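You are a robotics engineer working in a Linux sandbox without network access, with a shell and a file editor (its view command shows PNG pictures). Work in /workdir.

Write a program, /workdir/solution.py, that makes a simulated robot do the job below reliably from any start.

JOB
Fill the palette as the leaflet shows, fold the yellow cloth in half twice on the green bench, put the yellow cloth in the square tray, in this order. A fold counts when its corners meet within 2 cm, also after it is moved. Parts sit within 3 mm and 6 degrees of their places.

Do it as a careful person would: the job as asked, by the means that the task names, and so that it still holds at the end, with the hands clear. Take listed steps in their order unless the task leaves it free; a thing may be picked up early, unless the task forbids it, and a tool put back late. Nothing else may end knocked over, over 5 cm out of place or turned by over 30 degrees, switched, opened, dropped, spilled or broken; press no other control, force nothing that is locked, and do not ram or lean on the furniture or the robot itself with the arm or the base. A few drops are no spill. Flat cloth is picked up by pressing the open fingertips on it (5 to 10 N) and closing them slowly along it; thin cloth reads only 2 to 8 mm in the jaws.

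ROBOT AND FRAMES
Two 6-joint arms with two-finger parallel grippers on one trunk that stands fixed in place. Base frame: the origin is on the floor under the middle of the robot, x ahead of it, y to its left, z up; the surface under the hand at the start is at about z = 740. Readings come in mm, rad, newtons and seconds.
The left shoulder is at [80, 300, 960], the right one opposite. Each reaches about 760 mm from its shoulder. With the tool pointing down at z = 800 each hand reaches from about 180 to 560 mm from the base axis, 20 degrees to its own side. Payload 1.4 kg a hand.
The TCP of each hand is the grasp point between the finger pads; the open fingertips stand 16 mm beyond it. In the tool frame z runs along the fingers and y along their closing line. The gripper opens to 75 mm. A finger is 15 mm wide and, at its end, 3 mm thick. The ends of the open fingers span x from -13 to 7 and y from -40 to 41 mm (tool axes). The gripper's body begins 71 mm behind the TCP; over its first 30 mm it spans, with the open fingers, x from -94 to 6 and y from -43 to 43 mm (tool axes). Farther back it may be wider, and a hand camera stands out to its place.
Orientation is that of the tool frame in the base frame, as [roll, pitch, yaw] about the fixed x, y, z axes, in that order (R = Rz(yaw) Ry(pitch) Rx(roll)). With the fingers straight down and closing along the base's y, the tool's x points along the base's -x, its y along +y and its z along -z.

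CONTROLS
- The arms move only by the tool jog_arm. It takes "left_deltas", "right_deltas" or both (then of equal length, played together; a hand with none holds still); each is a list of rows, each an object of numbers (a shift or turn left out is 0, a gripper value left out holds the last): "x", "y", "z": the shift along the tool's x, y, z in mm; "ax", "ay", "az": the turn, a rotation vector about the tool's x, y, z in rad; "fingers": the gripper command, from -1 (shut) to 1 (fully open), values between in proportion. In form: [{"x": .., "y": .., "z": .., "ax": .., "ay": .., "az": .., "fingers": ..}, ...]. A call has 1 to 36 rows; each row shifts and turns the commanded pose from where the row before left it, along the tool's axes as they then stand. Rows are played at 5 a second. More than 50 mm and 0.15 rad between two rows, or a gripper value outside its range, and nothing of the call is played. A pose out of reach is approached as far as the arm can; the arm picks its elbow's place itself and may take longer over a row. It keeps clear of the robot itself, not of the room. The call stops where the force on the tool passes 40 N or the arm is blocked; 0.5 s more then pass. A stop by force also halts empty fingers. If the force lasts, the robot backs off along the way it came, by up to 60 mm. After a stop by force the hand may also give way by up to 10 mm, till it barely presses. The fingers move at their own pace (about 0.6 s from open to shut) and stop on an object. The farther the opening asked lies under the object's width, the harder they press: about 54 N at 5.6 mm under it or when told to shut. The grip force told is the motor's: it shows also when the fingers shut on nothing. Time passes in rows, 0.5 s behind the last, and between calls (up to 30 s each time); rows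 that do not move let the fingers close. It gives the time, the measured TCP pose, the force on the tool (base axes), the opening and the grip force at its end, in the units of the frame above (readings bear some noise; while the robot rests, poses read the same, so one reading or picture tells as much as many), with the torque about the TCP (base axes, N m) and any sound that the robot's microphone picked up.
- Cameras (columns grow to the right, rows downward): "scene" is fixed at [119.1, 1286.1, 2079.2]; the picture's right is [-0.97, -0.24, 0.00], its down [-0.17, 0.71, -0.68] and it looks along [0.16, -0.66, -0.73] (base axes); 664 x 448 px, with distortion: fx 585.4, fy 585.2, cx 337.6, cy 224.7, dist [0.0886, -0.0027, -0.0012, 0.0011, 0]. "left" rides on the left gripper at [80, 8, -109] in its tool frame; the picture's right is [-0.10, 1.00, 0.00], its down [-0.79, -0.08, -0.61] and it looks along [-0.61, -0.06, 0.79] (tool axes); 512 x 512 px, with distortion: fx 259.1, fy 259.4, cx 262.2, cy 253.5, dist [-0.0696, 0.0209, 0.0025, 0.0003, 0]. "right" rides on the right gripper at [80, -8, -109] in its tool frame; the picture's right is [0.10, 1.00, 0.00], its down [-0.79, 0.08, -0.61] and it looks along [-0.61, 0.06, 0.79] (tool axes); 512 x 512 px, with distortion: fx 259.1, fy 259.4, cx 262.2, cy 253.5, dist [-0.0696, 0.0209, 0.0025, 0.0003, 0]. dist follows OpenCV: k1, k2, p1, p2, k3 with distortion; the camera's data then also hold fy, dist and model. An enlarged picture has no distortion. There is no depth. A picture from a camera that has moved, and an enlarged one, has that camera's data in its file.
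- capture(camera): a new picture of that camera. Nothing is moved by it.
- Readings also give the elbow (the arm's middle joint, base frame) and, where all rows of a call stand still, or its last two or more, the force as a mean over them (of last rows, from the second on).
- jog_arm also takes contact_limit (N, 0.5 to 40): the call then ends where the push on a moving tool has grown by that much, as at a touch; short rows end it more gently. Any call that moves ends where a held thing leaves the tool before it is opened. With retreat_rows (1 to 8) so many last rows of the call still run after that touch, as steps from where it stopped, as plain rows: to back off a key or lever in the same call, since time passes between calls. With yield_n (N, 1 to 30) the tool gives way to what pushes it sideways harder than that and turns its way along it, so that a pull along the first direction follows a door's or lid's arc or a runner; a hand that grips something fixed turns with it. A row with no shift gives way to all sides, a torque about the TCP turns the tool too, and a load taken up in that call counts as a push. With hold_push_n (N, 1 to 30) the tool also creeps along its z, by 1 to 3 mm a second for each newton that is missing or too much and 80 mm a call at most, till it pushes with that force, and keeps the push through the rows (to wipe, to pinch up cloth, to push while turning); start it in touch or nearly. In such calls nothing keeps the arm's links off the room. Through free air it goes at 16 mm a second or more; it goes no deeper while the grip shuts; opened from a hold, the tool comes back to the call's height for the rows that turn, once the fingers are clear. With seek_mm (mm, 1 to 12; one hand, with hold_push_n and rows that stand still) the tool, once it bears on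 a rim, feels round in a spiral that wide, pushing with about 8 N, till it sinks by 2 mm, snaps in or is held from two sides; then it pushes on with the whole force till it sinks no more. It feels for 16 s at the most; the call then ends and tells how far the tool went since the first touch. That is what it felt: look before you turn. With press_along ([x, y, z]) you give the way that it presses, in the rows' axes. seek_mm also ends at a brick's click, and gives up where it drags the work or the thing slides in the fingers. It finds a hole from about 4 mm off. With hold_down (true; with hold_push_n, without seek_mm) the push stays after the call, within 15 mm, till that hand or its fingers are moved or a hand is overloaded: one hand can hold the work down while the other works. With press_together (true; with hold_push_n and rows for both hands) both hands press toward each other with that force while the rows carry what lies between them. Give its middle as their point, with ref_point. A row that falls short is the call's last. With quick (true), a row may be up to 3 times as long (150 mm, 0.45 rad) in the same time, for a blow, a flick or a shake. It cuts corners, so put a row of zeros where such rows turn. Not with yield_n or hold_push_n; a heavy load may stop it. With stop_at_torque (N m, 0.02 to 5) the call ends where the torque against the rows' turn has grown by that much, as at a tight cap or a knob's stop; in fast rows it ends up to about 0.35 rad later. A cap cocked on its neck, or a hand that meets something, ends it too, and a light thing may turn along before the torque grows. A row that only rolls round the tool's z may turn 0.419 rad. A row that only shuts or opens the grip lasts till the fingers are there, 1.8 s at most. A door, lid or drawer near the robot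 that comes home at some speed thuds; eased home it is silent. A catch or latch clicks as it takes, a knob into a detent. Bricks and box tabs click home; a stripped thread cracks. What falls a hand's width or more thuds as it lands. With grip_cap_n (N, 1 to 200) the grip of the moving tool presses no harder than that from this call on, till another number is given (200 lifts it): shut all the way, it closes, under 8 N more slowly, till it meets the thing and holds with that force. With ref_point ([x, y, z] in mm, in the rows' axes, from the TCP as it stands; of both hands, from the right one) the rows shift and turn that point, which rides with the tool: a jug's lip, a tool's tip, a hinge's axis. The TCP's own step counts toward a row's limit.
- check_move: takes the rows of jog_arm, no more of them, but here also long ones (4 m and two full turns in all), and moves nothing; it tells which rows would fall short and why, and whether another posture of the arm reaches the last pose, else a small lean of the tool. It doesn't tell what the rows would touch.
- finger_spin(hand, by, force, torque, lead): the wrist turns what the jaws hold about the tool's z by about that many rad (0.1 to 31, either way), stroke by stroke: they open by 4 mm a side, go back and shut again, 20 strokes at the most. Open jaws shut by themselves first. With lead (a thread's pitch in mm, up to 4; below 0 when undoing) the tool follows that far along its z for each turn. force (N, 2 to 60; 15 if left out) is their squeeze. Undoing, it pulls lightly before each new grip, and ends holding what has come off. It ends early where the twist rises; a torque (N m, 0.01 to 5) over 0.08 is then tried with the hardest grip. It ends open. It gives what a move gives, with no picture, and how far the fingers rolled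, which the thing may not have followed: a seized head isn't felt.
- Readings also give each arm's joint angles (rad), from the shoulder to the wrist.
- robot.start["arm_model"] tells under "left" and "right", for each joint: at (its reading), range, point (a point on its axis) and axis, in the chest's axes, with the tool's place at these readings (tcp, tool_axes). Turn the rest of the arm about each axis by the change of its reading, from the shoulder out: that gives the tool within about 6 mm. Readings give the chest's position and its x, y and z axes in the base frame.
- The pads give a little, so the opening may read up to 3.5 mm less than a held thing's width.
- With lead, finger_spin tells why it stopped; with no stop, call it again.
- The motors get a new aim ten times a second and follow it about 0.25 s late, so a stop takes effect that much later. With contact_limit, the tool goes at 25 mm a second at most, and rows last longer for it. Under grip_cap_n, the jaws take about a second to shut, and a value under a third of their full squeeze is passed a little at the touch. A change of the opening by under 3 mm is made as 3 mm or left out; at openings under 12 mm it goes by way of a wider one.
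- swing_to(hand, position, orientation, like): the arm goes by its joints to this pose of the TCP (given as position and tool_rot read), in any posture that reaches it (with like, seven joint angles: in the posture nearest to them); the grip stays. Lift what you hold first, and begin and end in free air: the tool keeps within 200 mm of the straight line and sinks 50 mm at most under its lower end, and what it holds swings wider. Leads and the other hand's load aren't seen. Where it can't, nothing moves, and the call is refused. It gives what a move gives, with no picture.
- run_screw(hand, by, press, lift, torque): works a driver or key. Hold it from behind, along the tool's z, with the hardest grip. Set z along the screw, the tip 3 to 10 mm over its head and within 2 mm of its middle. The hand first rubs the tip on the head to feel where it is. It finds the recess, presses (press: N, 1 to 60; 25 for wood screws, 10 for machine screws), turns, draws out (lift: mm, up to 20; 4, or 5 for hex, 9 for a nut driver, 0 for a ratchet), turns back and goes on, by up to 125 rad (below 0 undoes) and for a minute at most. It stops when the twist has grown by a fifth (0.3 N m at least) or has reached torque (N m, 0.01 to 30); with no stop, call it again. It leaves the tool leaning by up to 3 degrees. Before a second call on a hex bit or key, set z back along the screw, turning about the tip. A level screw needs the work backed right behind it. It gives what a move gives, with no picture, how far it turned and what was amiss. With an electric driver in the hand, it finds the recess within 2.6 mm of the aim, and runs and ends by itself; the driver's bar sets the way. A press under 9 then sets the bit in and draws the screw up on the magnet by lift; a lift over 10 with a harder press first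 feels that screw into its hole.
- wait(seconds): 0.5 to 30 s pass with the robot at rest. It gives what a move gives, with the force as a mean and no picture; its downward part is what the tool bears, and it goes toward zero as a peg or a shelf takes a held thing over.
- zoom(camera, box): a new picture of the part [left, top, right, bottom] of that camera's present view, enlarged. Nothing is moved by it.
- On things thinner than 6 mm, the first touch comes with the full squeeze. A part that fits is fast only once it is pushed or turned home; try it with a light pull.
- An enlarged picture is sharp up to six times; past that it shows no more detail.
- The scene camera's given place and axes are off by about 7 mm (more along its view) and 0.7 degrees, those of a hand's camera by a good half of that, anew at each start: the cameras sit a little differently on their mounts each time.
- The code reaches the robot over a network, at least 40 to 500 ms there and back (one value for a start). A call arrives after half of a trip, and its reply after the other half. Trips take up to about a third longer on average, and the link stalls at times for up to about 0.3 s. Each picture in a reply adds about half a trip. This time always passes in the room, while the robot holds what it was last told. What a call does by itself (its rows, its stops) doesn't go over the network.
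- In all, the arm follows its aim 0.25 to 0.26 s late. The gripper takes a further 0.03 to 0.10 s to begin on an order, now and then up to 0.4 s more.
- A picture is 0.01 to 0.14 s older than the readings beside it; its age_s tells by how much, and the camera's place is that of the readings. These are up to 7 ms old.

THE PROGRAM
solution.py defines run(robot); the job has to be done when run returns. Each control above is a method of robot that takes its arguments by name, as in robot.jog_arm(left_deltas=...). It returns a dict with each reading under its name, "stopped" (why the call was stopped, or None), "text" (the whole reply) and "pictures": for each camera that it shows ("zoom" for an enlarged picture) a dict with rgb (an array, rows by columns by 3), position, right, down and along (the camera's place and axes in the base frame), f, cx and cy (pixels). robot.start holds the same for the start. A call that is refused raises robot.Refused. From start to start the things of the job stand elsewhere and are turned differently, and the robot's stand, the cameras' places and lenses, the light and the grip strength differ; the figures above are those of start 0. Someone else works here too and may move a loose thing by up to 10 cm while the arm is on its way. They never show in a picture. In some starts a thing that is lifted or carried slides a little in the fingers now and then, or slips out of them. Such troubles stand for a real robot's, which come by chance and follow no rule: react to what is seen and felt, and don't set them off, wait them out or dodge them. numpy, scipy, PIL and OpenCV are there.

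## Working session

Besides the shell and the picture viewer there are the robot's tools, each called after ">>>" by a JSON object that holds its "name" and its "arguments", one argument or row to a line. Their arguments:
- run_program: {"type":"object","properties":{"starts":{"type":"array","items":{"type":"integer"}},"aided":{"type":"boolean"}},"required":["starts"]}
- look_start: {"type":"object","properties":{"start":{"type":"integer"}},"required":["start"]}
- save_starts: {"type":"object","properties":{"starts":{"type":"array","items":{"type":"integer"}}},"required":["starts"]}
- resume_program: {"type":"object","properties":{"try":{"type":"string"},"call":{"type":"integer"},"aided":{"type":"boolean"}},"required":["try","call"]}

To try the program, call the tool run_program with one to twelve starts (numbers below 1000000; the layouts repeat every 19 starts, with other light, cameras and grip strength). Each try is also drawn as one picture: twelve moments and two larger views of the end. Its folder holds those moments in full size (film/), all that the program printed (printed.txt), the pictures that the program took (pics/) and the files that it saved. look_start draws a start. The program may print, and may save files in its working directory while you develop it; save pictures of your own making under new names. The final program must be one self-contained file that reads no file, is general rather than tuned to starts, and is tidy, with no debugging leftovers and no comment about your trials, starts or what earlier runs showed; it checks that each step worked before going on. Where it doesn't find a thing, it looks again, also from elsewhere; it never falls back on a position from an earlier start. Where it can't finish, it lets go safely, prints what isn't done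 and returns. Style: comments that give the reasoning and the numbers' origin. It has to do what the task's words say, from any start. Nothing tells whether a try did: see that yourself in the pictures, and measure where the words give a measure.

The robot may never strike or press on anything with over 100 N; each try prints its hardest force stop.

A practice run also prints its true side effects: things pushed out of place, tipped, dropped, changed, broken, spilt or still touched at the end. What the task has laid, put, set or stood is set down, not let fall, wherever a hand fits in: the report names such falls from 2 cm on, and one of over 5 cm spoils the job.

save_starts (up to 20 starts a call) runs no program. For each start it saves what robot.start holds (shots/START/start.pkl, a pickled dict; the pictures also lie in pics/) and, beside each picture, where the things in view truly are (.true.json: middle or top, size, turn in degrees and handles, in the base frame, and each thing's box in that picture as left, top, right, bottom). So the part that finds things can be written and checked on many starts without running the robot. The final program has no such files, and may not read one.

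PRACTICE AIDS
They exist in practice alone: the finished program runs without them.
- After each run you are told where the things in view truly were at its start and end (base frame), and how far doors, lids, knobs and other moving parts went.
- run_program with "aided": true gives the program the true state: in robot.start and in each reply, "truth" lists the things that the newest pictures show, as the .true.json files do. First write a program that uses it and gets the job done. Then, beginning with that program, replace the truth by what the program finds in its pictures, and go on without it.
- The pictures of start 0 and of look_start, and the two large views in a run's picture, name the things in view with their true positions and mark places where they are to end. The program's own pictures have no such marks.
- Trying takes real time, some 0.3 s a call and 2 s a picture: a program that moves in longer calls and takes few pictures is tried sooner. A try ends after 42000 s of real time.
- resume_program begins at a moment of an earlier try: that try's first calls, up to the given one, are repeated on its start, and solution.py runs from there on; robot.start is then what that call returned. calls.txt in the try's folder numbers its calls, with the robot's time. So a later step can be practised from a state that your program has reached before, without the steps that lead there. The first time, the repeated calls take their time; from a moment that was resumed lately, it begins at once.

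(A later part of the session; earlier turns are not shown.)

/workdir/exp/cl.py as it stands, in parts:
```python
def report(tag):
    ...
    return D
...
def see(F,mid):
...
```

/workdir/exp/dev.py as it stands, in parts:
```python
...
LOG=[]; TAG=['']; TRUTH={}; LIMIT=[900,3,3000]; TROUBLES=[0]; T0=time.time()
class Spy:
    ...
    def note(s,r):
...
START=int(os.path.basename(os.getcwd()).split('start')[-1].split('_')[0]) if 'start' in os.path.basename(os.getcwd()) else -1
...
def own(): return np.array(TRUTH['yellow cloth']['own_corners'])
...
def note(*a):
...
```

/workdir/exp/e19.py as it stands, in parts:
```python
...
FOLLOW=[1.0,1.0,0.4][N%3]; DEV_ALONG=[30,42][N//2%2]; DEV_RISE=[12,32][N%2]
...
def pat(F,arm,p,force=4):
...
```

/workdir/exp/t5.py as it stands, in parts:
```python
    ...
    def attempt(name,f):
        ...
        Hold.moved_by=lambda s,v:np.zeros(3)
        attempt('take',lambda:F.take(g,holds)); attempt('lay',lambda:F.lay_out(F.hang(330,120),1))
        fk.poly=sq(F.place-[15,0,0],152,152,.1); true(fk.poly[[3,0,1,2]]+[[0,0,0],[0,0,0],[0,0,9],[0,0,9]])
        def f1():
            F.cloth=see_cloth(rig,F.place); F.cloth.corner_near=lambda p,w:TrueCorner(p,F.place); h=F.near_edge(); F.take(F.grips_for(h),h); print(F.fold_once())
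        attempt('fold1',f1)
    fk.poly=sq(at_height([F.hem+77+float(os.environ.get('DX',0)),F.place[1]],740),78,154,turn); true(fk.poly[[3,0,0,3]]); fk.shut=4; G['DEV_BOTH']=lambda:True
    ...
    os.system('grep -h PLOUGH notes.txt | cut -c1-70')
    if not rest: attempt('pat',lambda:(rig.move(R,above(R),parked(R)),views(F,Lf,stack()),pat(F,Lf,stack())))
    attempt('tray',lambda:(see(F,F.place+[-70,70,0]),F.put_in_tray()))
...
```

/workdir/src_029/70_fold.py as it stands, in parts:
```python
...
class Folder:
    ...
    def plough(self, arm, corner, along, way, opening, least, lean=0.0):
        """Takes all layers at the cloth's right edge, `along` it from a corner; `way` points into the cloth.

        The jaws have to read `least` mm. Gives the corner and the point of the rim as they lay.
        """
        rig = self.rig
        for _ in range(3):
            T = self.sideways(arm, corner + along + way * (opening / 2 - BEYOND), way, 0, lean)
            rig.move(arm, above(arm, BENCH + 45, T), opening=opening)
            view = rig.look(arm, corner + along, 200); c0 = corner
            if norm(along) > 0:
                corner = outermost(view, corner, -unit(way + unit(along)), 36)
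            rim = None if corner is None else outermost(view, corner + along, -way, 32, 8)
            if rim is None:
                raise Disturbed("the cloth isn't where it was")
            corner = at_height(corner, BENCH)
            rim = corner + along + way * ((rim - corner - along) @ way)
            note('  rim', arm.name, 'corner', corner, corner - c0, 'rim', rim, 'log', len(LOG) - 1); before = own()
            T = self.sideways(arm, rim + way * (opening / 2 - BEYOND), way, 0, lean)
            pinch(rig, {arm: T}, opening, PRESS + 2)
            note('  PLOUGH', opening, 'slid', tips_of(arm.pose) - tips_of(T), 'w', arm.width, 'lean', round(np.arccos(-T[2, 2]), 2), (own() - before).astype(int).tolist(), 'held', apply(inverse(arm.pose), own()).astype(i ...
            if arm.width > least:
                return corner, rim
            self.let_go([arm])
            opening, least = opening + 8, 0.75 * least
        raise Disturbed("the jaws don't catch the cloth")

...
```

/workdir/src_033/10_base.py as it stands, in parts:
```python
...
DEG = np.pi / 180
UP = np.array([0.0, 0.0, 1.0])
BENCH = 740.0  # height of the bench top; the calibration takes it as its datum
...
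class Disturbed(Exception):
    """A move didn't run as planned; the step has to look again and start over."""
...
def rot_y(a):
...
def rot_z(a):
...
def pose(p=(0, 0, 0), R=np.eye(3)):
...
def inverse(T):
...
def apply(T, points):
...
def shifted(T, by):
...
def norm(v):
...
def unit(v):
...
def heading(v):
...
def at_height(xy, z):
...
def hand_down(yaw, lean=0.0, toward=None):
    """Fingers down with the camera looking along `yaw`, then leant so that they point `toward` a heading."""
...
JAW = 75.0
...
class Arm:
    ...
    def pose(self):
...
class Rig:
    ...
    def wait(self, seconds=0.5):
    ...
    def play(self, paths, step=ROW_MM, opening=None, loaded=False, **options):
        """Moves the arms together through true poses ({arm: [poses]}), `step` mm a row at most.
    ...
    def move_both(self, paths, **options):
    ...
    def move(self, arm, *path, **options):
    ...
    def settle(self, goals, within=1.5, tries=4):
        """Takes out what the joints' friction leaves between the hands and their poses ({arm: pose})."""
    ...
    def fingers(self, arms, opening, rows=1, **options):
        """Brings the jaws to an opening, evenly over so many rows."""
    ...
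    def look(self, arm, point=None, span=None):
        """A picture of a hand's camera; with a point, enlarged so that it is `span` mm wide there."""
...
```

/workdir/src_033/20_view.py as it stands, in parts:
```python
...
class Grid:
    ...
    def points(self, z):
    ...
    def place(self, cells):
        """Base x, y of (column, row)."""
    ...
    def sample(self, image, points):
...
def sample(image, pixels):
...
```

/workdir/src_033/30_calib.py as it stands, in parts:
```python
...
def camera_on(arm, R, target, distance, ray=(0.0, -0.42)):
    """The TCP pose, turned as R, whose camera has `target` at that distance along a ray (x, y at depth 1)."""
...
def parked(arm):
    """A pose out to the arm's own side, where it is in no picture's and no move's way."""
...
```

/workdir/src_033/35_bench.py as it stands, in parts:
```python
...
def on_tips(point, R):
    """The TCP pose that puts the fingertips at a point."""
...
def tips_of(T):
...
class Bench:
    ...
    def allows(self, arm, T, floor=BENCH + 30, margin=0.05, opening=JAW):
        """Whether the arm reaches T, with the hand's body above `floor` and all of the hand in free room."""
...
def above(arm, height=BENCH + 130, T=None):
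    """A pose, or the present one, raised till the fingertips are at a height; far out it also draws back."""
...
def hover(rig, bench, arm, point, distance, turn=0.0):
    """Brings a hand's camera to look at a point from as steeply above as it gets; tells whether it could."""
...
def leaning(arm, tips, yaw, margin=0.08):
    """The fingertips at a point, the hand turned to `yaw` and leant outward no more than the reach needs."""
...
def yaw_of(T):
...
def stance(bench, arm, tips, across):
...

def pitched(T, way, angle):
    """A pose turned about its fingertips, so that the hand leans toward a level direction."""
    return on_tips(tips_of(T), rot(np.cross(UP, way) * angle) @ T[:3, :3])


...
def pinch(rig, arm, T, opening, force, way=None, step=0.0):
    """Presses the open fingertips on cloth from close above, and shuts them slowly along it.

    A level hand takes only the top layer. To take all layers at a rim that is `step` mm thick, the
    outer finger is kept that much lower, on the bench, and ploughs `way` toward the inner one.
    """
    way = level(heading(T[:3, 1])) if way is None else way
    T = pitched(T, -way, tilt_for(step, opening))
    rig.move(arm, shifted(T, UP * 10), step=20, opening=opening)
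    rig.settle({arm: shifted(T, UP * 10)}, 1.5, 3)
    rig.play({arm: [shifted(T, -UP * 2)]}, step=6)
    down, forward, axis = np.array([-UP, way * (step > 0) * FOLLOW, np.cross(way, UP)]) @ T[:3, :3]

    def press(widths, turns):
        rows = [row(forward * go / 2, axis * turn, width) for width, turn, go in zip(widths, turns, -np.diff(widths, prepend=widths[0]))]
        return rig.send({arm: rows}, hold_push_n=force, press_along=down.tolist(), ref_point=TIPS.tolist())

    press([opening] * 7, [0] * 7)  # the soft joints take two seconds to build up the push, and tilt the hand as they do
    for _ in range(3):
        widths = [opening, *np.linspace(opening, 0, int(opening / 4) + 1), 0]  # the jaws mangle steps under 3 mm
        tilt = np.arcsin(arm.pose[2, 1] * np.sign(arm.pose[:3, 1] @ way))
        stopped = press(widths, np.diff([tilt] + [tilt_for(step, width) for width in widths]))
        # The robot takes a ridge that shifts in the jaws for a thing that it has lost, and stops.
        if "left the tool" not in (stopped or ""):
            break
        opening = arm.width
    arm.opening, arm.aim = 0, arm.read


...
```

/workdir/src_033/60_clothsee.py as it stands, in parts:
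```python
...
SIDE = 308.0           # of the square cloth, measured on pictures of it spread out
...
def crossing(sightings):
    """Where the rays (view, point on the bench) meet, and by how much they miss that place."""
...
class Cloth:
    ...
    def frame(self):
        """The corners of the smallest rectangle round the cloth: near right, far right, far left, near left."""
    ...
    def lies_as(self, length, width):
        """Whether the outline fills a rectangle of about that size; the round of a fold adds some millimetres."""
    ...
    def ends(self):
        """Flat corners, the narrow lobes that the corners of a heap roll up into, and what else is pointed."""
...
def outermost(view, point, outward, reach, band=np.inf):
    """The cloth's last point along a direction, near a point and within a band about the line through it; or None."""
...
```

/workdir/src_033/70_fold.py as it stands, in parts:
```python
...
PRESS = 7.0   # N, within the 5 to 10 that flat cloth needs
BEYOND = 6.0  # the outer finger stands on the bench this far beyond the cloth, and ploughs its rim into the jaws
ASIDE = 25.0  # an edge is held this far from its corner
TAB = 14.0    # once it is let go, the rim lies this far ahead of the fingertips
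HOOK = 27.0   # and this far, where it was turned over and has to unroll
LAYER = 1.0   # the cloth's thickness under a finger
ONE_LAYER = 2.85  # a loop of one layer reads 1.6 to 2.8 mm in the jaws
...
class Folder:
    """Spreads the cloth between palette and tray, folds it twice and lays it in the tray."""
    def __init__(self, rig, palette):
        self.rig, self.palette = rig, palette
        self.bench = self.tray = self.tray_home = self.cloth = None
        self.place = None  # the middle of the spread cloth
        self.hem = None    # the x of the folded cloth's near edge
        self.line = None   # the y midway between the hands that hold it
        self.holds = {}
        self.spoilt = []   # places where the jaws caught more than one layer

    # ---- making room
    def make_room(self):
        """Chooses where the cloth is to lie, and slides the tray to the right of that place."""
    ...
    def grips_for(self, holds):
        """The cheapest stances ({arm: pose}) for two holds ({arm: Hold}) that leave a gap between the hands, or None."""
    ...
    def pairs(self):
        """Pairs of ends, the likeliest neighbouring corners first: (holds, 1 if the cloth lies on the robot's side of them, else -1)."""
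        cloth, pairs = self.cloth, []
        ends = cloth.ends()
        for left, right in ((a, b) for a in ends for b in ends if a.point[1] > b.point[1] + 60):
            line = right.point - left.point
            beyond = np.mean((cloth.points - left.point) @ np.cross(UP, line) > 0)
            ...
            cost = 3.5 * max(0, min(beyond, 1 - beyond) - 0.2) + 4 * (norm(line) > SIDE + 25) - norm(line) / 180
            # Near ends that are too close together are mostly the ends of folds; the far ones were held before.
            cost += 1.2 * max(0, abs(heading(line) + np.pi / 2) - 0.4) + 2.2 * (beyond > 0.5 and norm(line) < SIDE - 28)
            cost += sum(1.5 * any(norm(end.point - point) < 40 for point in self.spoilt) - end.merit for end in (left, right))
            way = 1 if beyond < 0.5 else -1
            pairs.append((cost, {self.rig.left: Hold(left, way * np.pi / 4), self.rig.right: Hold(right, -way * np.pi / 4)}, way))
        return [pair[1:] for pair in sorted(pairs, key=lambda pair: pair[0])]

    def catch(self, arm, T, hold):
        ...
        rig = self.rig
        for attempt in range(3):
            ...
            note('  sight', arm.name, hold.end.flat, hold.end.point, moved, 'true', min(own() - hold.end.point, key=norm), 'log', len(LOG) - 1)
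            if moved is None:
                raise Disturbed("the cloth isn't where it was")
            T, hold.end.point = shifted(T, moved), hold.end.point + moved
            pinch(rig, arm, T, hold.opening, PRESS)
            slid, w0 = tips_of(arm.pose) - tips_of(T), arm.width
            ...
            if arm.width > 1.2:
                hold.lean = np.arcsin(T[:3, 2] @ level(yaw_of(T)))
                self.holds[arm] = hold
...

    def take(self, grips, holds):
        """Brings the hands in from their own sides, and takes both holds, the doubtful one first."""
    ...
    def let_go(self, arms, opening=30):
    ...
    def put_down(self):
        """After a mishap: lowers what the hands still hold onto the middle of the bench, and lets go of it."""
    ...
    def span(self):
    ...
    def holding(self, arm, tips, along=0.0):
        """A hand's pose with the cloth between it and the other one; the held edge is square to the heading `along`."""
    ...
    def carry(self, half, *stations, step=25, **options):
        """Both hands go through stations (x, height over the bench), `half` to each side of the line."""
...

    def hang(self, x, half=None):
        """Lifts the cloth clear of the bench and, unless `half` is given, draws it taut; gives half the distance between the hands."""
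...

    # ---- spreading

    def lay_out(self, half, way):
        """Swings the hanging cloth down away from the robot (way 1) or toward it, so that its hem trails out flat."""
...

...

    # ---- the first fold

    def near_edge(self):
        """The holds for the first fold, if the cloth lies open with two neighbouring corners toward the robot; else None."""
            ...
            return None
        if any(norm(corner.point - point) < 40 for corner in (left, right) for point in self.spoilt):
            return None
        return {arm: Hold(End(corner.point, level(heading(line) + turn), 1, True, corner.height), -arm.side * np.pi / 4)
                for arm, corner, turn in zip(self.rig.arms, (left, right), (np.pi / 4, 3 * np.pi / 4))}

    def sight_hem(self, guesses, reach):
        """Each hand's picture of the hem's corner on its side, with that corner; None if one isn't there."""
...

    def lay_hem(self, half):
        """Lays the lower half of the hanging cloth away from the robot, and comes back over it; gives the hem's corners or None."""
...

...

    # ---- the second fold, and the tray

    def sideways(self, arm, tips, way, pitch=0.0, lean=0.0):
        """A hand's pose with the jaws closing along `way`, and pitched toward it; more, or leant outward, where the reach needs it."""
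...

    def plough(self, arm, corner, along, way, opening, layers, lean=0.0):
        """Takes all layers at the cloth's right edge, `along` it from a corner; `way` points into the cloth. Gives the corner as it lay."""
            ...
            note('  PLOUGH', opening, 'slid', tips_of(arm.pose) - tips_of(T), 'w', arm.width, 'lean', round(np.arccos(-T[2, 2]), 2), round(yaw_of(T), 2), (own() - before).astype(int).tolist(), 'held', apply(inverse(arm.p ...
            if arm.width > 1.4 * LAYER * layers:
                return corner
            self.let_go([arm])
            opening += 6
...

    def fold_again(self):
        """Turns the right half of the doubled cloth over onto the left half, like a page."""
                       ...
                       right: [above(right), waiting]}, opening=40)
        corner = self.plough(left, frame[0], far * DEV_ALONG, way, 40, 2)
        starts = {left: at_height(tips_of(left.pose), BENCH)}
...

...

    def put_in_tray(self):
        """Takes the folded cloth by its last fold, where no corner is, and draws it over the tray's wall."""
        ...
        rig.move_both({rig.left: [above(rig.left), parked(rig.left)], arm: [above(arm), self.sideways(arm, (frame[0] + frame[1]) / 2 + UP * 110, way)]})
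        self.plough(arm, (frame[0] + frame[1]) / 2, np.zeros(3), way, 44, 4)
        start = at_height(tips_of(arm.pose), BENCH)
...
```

```bash
cd /workdir && python3 - <<'E'
import re
p='src/70_fold.py'; s=open(p).read()
def rep(a,b,n=1):
    global s
    assert s.count(a)>=1,a
    s=s.replace(a,b) if n==0 else s.replace(a,b,n)
def section(start,end,new):
    global s
    i=s.index(start); j=s.index(end,i); s=s[:i]+new+s[j:]
rep('''TAB = 14.0    # once it is let go, the rim lies this far ahead of the fingertips
HOOK = 27.0   # and this far, where it was turned over and has to unroll
''','''FLAP = 30.0   # so much cloth goes into the jaws, and lies ahead of them once it has unrolled
''')
rep('''        self.spoilt = []   # places where the jaws caught more than one layer
''','''        self.used = []     # places where the jaws have just let go of the cloth
''')
rep('''            # Near ends that are too close together are mostly the ends of folds; the far ones were held before.
            cost += 1.2 * max(0, abs(heading(line) + np.pi / 2) - 0.4) + 2.2 * (beyond > 0.5 and norm(line) < SIDE - 28)
            cost += sum(1.5 * any(norm(end.point - point) < 40 for point in self.spoilt) - end.merit for end in (left, right))
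''','''            cost += 1.2 * max(0, abs(heading(line) + np.pi / 2) - 0.4)
            # A pleat or twist that was held only falls out when the cloth hangs from its other ends.
            cost += sum(0.9 * any(norm(end.point - point) < 70 for point in self.used) - end.merit for end in (left, right))
''')
section('''            T, hold.end.point = shifted(T, moved), hold.end.point + moved
''','''                hold.lean = np.arcsin''','''            T, hold.end.point = eased(arm, shifted(T, moved)), hold.end.point + moved
            pinch(rig, arm, T, hold.opening, PRESS)
            slid, w0 = tips_of(arm.pose) - tips_of(T), arm.width
            rig.play({arm: [above(arm, BENCH + 22, arm.pose)]}, step=10)
            note('  pinch', arm.name, 'slid', slid, 'w', w0, arm.width, 'lean', round(np.arccos(-T[2, 2]), 2), 'yaw', round(yaw_of(T) / DEG), 'held', min(apply(inverse(arm.pose), own()), key=norm))
            if arm.width > 1.2:
''')
rep('''            if moved is None:
                raise Disturbed("the cloth isn't where it was")
''','''            if moved is None:
                self.used.append(hold.end.point)
                raise Disturbed("the cloth isn't where it was")
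''')
section('''    def hang(self, x, half=None):''','''    # ---- spreading''','''    def hang(self, x):
        """Lifts the cloth clear of the bench and draws its held edge out; gives half the distance between the hands."""
        rig, holds = self.rig, self.holds.values()
        self.line = self.place[1] - sum(arm.side * hold.aside for arm, hold in self.holds.items()) / 2
        # Between two flat corners the edge's length is known, and it needn't be pulled taut.
        slack = SIDE - norm(np.subtract(*[hold.end.point for hold in holds]))
        most = (self.span() + max(0, slack)) / 2 + 2 if all(hold.end.flat for hold in holds) else SIDE / 2
        half = most if slack < 20 and most < SIDE / 2 else max(80, self.span() / 2 - 8)
        middle = np.mean([tips_of(arm.pose) for arm in rig.arms], axis=0)
        rig.move_both({arm: [above(arm, BENCH + 70, arm.pose)] for arm in rig.arms}, step=25)
        self.carry(half, (np.clip(middle[0], 330, 430), 190), (x, SIDE + 5), step=35)
        # The joints give about 1.5 mm a newton, so hands that stay 5 mm behind pull with some 3 N.
        while half - self.span() / 2 < 5.5 and half < most:
            half = min(half + 13, most)
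            self.carry(half, (x, SIDE + 5))
        report('  hang'); note('  half', round(self.span() / 2), round(most))
        return min(half, self.span() / 2 + 1)

''')
section('''    def lay_out(self, half, way):''','''    # ---- the first fold''','''    def swing(self, half, hem, way, *stations):
        """Swings the hanging cloth down away from the robot (way 1) or toward it, so that it trails out flat behind x = hem."""
        self.carry(half, (hem - way * 30, 310), step=35)
        self.rig.wait(0.5)
        # A hem that touches down steeply or slowly may roll under.
        self.carry(half, *[(hem + way * along, up) for along, up in ((60, 275), *stations)], step=45, quick=True)

    def lay_out(self, half, way):
        """Lays all of the hanging cloth down, and lets go; a far hem is kept within easy reach."""
        hem = self.place[0] - SIDE / 2 if way > 0 else min(self.place[0] + SIDE / 2, 565)
        self.swing(half, hem, way, (190, 150), (250, 65))
        self.carry(half, (hem + way * 280, 30), step=30)
        report('  laid')
        self.used = [tips_of(arm.pose) for arm in self.rig.arms]
        self.let_go(self.rig.arms)

''')
rep('''        if any(norm(corner.point - point) < 40 for corner in (left, right) for point in self.spoilt):
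            return None
''','')
section('''    def lay_hem(self, half):''','''    # ---- the second fold''','''    def over_hem(self, corners, half, *stations, step=20):
        """Both hands go through stations (distance behind the line of the hem's corners, height over the bench)."""
        left, right = self.rig.arms
        along = heading(corners[left] - corners[right]) - np.pi / 2
        middle = at_height(corners[left] + corners[right], 2 * BENCH) / 2
        paths = {arm: [self.holding(arm, middle + rot_z(along) @ [behind, arm.side * half, up], along) for behind, up in stations] for arm in (left, right)}
        self.rig.move_both(paths, step=step)
        return {arm: path[-1] for arm, path in paths.items()}

    def lay_hem(self, half):
        """Lays the lower half of the hanging cloth away from the robot, and comes back over it; gives the hem's corners or None."""
        arms, hem = self.rig.arms, self.hem
        self.swing(half, hem, 1, (160, 155))
        self.carry(half, (hem + 215, 100), (hem + 185, 112), (hem + 148, 110), step=24)
        report('  back')
        first = self.sight_hem({arm: np.array([hem + 5, self.place[1] + arm.side * SIDE / 2, BENCH]) for arm in arms}, 60)
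        if first is None:
            note('  no hem'); return None
        corners = {arm: corner for arm, (_, corner) in first.items()}
        line = corners[arms[0]] - corners[arms[1]]
        if abs(norm(line) - SIDE) > 18 or abs(line[0]) > 55:
            note('  bad hem', line); return None
        # Cloth doesn't slide on cloth, so the fold has to roll to its place while the upper half is still in the air.
        self.over_hem(corners, half, (95, 100), DEV_TAUT)
        second = self.sight_hem(corners, 32)
        if second is None:
            note('  no hem 2'); return None
        corners = {arm: crossing([first[arm], second[arm]])[0] for arm in arms}
        report('  near'); DEV_HEM(corners)
        return corners if max(corner[2] for corner in corners.values()) < BENCH + 28 else None

    def fold_once(self, half):
        """Lays the lower half of the hanging cloth on the bench and the upper half onto it; tells whether it could."""
        rig = self.rig
        for _ in range(3):
            corners = self.lay_hem(half)
            if corners:
                break
            self.carry(half, (self.hem + 140, 200), (self.hem + 20, SIDE + 20), step=35)
            rig.wait(1.0)
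        else:
            return False
        # Let go at this height, the edge unrolls before it lands; lower, its rim would stick and leave a ridge.
        rig.settle(self.over_hem(corners, half, (FLAP + DEV_H / 8 - 4, DEV_H), step=14), 2.5, 1)
        report('  over'); note('   tips', [tips_of(arm.pose) for arm in rig.arms]); rig.look(rig.right, corners[rig.right], 170)
        self.let_go(rig.arms, DEV_W)
        return True

''')
rep('''            if arm.width > 1.4 * LAYER * layers:
                return corner
''','''            if arm.width > least:
                return corner
''')
rep("def plough(self, arm, corner, along, way, opening, layers, lean=0.0):","def plough(self, arm, corner, along, way, opening, layers, least, lean=0.0):")
rep("self.plough(arm, (frame[0] + frame[1]) / 2, np.zeros(3), way, 44, 4)","self.plough(arm, (frame[0] + frame[1]) / 2, np.zeros(3), way, 46, 4, 5.6)")
section('''        corner = self.plough(left, frame[0], far * DEV_ALONG''','''    def put_in_tray''','''        starts = {}
        for arm in (left, right)[::DEV_ORDER]:
            if arm is left:
                corner = self.plough(left, frame[0], far * DEV_ALONG, way, DEV_BITE, 2, 1.5)
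            else:
                self.plough(right, frame[1], -far * 22, way, 38, 2, 1.5, -0.3)
            starts[arm] = at_height(tips_of(arm.pose), BENCH)
            # Pitched, the first hand makes room for the second one.
            pitch = 0.85 if arm is left else -0.85 if len(starts) == 1 else -0.1
            lifted = self.sideways(arm, starts[arm] + way * 8 + UP * (30 if arm is left else 26), way, pitch, 0 if arm is left else -0.3)
            rig.move(arm, above(arm, BENCH + 14, arm.pose), lifted, step=15)
            report('  lifted')
        # The ploughs draw the strip along by as much as the hand came to meet it.
        lower = lower + way * ((starts[left] - lower) @ way + SIDE - DEV_BITE + BEYOND + 3)
        note('   pred', lower)

        def over(short, up):
            """The hands' poses `short` of where the cloth in their jaws would end on the lower corners."""
            poses = {}
            for arm, start in starts.items():
                flap = np.clip(SIDE - (lower - start) @ way, 20, 50)
                end = at_height(lower, BENCH) - way * flap + far * ((start - corner) @ far)
                share = 1 - short / (SIDE - 2 * FLAP)
                turns = (0.85 + 0.1 * share, 0.0) if arm is left else (-0.3 - 0.1 * share, 0.3 * share - 0.2)
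                poses[arm] = self.sideways(arm, start + share * (end - start) + UP * up, way, *turns)
            return poses

        def go(*stations, step=22):
            rig.move_both({arm: [over(*station)[arm] for station in stations] for arm in rig.arms}, step=step)
            if min(left.width, right.width) < 1:
                raise Disturbed("the cloth slipped out of a hand")

        # The fold rolls only one way, so the page stays some 12 mm slack till the lower corners have been seen.
        go((215, 62)); report('  up'); rig.look(left, corner, 220)
        go((170, 95), (120, 105), (75, 100), (48, 80), (36, 60))
        seen = outermost(rig.look(left, lower, 220), lower, unit(way - far), 50)
        report('  close'); note('   lower', lower, 'seen', seen, 'log', len(LOG) - 1)
        lower = lower if seen is None else seen
        note('   flap', [round(SIDE - (lower - start) @ way) for start in (starts[left], starts[right])])
        last = (DEV_SHORT, DEV_H2)
        go((DEV_SHORT + 10, 44), last, step=12)
        rig.settle(over(*last), 2.5, 1)
        report('  over'); note('   tips', [tips_of(arm.pose) for arm in rig.arms]); rig.look(left, lower, 200)
        # The left hand draws back along its fingers, which unrolls the loop that it held.
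        rig.fingers([right], 24, 2)
        rig.move(right, shifted(right.pose, UP * 8 - right.pose[:3, 2] * 40), step=12)
        rig.fingers([left], DEV_W2, 2); report('  open')
        rig.move(left, shifted(left.pose, way * 45 + UP * 10), step=10)
        report('  free')
        rig.move_both({arm: [above(arm, BENCH + 100, shifted(arm.pose, way * arm.side * 30))] for arm in starts})
        return lower

''')
open(p,'w').write(s)
p='src/35_bench.py'; s=open(p).read()
rep('''def pitched(T, way, angle):''','''def eased(arm, T):
    """A stance, leant about its closing line till the arm has room to press and to lift there."""
    for lean in sorted(np.arange(-6, 7) * 0.05, key=abs):
        leant = on_tips(tips_of(T), T[:3, :3] @ rot_y(lean))
        if min(arm.slack(shifted(leant, UP * up)) for up in (-5, 25)) > 0.04:
            return leant
    raise Disturbed("a point is out of reach")


def pitched(T, way, angle):''')
rep("way * (step > 0) * FOLLOW","way * (step > 0)")
open(p,'w').write(s)
E
cat > exp/e20.py <<'E'
ORDER=[0,2,6,9,10,13,14,19,21,28,4,7]; N=ORDER.index(START) if START in ORDER else int(os.environ.get('N',0))
DEV_H=[24,32,40][N%3]; DEV_W=[30,44][N//3%2]; DEV_TAUT=(57,76)
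DEV_ORDER=[1,-1][N%2]; DEV_ALONG=[32,45][N//2%2]; DEV_BITE=40; DEV_H2=[24,32][N//4%2]; DEV_SHORT=DEV_H2/8+1; DEV_W2=[24,36,36,24][N%4]
def DEV_HEM(corners):
    C=own(); H=C[np.argsort(C[:,2])[:2]]
    note('   hem',[(t,t-min(H,key=lambda p:norm(p-t))) for t in corners.values()],'log',len(LOG)-2)
def dev_clear(F):
    "carries pans that lie in the cloth's place onto the palette"
    rig=F.rig; a=rig.left; k=0
    for n,t in list(TRUTH.items()):
        if 'paint' not in n or t['centre'][1]>F.place[1]+SIDE/2+32 or F.bench.grid.sample(F.bench.to_cloth,np.array([t['centre']]))[0]<1 or t['centre'][1]>F.palette[1,3]-112 and t['centre'][1]>F.place[1]+SIDE/2+20: continue
        p=np.array(t['centre'],float); T=stance(F.bench,a,at_height(p,max(744,t['foot_top_z'][1]-12)),t['yaw']*DEG)
        if T is None: continue
        rig.move(a,above(a,BENCH+70),above(a,BENCH+70,T),shifted(T,UP*25),opening=42); rig.play({a:[T]},step=15); rig.fingers([a],0)
        rig.play({a:[above(a,BENCH+70),leaning(a,apply(F.palette,[-60+45*(k%3),25-50*(k//3),0])*[1,1,0]+UP*(BENCH+70),0),leaning(a,apply(F.palette,[-60+45*(k%3),25-50*(k//3),0])*[1,1,0]+UP*(BENCH+24),0)]}); rig.fingers([a],45); k+=1
    rig.move(a,above(a)); note('cleared',k)
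def stack(): 
    C=own(); return at_height(C.mean(0),BENCH)
def views(F,arm,p):
    rig=F.rig
    for yaw,lean in ((0.3,0.0),(-1.3,0.35)):
        T=camera_on(arm,hand_down(yaw,lean),p,190,(0,-0.35)); T=above(arm,BENCH+60,T)
        if F.bench.allows(arm,T,BENCH+40,0.04): rig.move(arm,T,opening=JAW); rig.look(arm,p,150)
def pat_ridge(F,tips):
    "open fingers press on the near edge's ridge at four places"
    rig=F.rig; line=tips[0]-tips[1]; mid=at_height((tips[0]+tips[1])/2,BENCH); yaw=heading(line)-np.pi/2
    T={a:leaning(a,mid+unit(at_height(line,0))*a.side*98,yaw) for a in rig.arms}
    rig.move_both({a:[above(a,BENCH+60),shifted(T[a],UP*55),shifted(T[a],UP*28)] for a in T},opening=70)
    rig.play({a:[shifted(T[a],UP*(1 if a is rig.left else -2))] for a in T},step=10,loaded=True); report('  patting')
    rig.play({a:[shifted(T[a],UP*50)] for a in T},step=20)
def gather(F,low,way):
    rig=F.rig; a=rig.left; far=np.cross(way,UP); C=own(); reach=(C-low)@way
    opening=float(np.clip(reach.max()-reach.min()+30,36,60)); rim=at_height(low,BENCH)+way*reach.max()+far*(max((C-low)@far)+18)
    T=eased(a,on_tips(rim-way*(opening/2-BEYOND),hand_down(heading(way)-np.pi/2)))
    rig.move(a,above(a,BENCH+70),above(a,BENCH+70,T),above(a,BENCH+35,T),opening=opening)
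    pinch(rig,a,T,opening,PRESS,-way,4*LAYER); report('  gathered'); note('   w',a.width,'opening',opening,'slid',tips_of(a.pose)-tips_of(T))
    F.let_go([a],28)
def spread_and_fold(F,mid):
    rig=F.rig
    for rnd in range(5):
        TAG[0]='round%d'%rnd
        try:
            see(F,mid); near=F.near_edge(); note('NEAR',near is not None)
            for k,(holds,way) in enumerate([(near,-1)]*bool(near)+F.pairs()[:8]):
                grips=F.grips_for(holds)
                if grips: break
            note('PAIR',k,way,[(bool(h.end.flat),round(float(h.end.merit),1),int(norm(own()-h.end.point).argmin()),round(norm(own()-h.end.point).min())) for h in holds.values()])
            F.take(grips,holds); mid=F.place
            clean=way<0 and all(h.end.flat and a.width<ONE_LAYER for a,h in holds.items())
            half=F.hang(F.hem if clean else F.place[0]-100*way)
            if clean and half>120:
                TAG[0]='fold1'
                if F.fold_once(half): return rnd
            F.lay_out(half,way)
        except Disturbed as e:
            note('TROUBLE',e,[(f.name,f.lineno) for f in traceback.extract_tb(e.__traceback__)][1:]); F.put_down(); mid=F.cloth.middle
def main(rig,pal):
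    LIMIT[:]=[rig.robot.time+520,3,time.time()-T0+3400]; F=Folder(rig,pal); L,R=rig.arms
    TAG[0]='room'; F.make_room(); mid=F.bench.grid.points(BENCH)[F.bench.cloth].mean(0); dev_clear(F)
    rnd=spread_and_fold(F,mid)
    if rnd is None: print('not flat'); return
    tips=[tips_of(a.pose) for a in rig.arms]; D0=report('DROPPED'); rig.look(R,at_height(tips[1],BENCH),200)
    C=own(); C=C[np.argsort(C[:,1])]; ridge=max(abs(C[0,0]-C[1,0]),abs(C[2,0]-C[3,0]))
    if N%3==0 or ridge>11: pat_ridge(F,tips)
    c=see(F,at_height([F.hem+80,F.place[1]],BENCH)); D=report('FOLD1'); print('rounds',rnd,'H',DEV_H,DEV_W,'fold1',np.round(D0[:2]),np.round(D[:2]),'call',rig.robot.calls,round(time.time()-T0))
    if D[1]>60: return
    f=c.frame(); way=unit(f[2]+f[3]-f[0]-f[1])
    TAG[0]='fold2'; low=F.fold_again(); TAG[0]='stack'; rig.move(R,above(R),parked(R)); views(F,L,low)
    D=report('FOLD2'); print('fold2',DEV_ORDER,DEV_ALONG,DEV_H2,DEV_W2,np.round(D),'call',rig.robot.calls,round(time.time()-T0))
    if D[-1]<60:
        TAG[0]='gather'; gather(F,low,way); views(F,L,low); print('gather',np.round(report('GATHER')))
    TAG[0]='square'; c=see(F,low+[75,-75,0]); note('  square',c.lies_as(SIDE/2,SIDE/2))
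    if D[-1]>80: return
    TAG[0]='tray'; F.put_in_tray()
    rig.move(R,above(R)); hover(rig,F.bench,R,F.tray[:3,3],330); rig.look(R,F.tray[:3,3],300); print('tray',np.round(report('TRAY')),'call',rig.robot.calls)
E
./mk.sh exp/e20.py
python3 - <<'E'
s=open('/workdir/exp/t5.py').read()
s=s.replace("attempt('lay',lambda:F.lay_out(F.hang(330,120),1))","attempt('lay',lambda:F.lay_out(F.hang(330),1)); attempt('lay-',lambda:F.lay_out(130,-1))")
s=s.replace("print(F.fold_once())","print(F.fold_once(F.hang(F.hem)))")
s=s.replace("        attempt('fold1',f1)","        attempt('fold1',f1); attempt('patr',lambda:pat_ridge(F,[tips_of(a.pose) for a in rig.arms]))")
s=s.replace("pat(F,Lf,stack())","gather(F,stack(),np.array([0,1.,0]))")
open('/workdir/exp/t5.py','w').write(s)
E
for n in 0 1; do N=$n python3 exp/t5.py 029:9 2>&1 | cut -c1-220; done; grep -n "ORDER.index" exp/e20.py | cut -c1-60
```

```text
names ok
  PLOUGH 38 slid [ 0.3 20.9 -0.9] w 4 lean 0.3 0.0 [[0, 0, 0], [0, 0, 
  PLOUGH 40 slid [ 0.2 21.5 -0.9] w 4 lean 0.15 0.0 [[0, 0, 0], [0, 0,
   room ok 11 {'wrist': (353, 1), 'x': (357, 1), 'gap': (99, 1)}
9 [439.  30. 740.] [ 394. -240.  745.] [ 371. -309.  745.] 241 -405 [451. 862. 862. 862. 862. 862.]
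   clear ok 12 {'gap': (99, 7), 'wrist': (605, 7), 'x': (374, 10)}
   take ok 29 {'gap': (40, 25), 'wrist': (245, 29), 'x': (319, 27)}
   lay ok 18 {'gap': (40, 30), 'wrist': (245, 30), 'x': (352, 30)}
   lay- ok 9 {'gap': (99, 44), 'wrist': (380, 47), 'x': (238, 49)}
True
   fold1 ok 57 {'gap': (74, 72), 'wrist': (195, 77), 'x': (220, 67)}
   patr ok 7 {'gap': (23, 95), 'wrist': (191, 95), 'x': (271, 95)}
   fold2 ok 56 {'gap': (0, 109), 'wrist': (187, 123), 'x': (211, 123)}
   pat ok 29 {'wrist': (364, 139), 'x': (203, 151), 'gap': (99, 139)}
   tray ok 35 {'gap': (99, 153), 'wrist': (322, 159), 'x': (263, 170)}
   home ok 10 {'gap': (99, 177), 'wrist': (926, 182), 'x': (340, 180)}
  PLOUGH 38 slid [ 0.3 20.9 -0.9] w 4 lean 0.3 0.0 [[0, 0, 0], [0, 0, 
  PLOUGH 40 slid [ 0.2 21.5 -0.9] w 4 lean 0.15 0.0 [[0, 0, 0], [0, 0,
   room ok 11 {'wrist': (353, 1), 'x': (357, 1), 'gap': (99, 1)}
9 [439.  30. 740.] [ 394. -240.  745.] [ 371. -309.  745.] 241 -405 [451. 862. 862. 862. 862. 862.]
   clear ok 12 {'gap': (99, 7), 'wrist': (605, 7), 'x': (374, 10)}
   take ok 29 {'gap': (40, 25), 'wrist': (245, 29), 'x': (319, 27)}
   lay ok 18 {'gap': (40, 30), 'wrist': (245, 30), 'x': (352, 30)}
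   lay- ok 9 {'gap': (99, 44), 'wrist': (380, 47), 'x': (238, 49)}
True
   fold1 ok 57 {'gap': (74, 72), 'wrist': (195, 77), 'x': (220, 67)}
   patr ok 7 {'gap': (23, 95), 'wrist': (191, 95), 'x': (271, 95)}
   fold2 ok 56 {'gap': (0, 109), 'wrist': (187, 123), 'x': (211, 123)}
   pat ok 29 {'wrist': (364, 139), 'x': (203, 151), 'gap': (99, 139)}
   tray ok 35 {'gap': (99, 153), 'wrist': (322, 159), 'x': (263, 170)}
   home ok 10 {'gap': (99, 177), 'wrist': (926, 182), 'x': (340, 180)}
1:ORDER=[0,2,6,9,10,13,14,19,21,28,4,7]; N=ORDER.index(START
```

```bash
cd /workdir && ls && wc -l src/*.py exp/e20.py exp/dev.py exp/cl.py
```

```text
__pycache__
cal
exp
mk.sh
pics
runs
shots
solution.py
src
src_028
src_029
src_033
start0
v
   355 src/10_base.py
   163 src/20_view.py
   246 src/30_calib.py
   219 src/35_bench.py
   225 src/40_pans.py
   317 src/45_fill.py
    49 src/50_tray.py
   188 src/60_clothsee.py
   430 src/70_fold.py
    75 exp/e20.py
    79 exp/dev.py
    28 exp/cl.py
  2374 total
```

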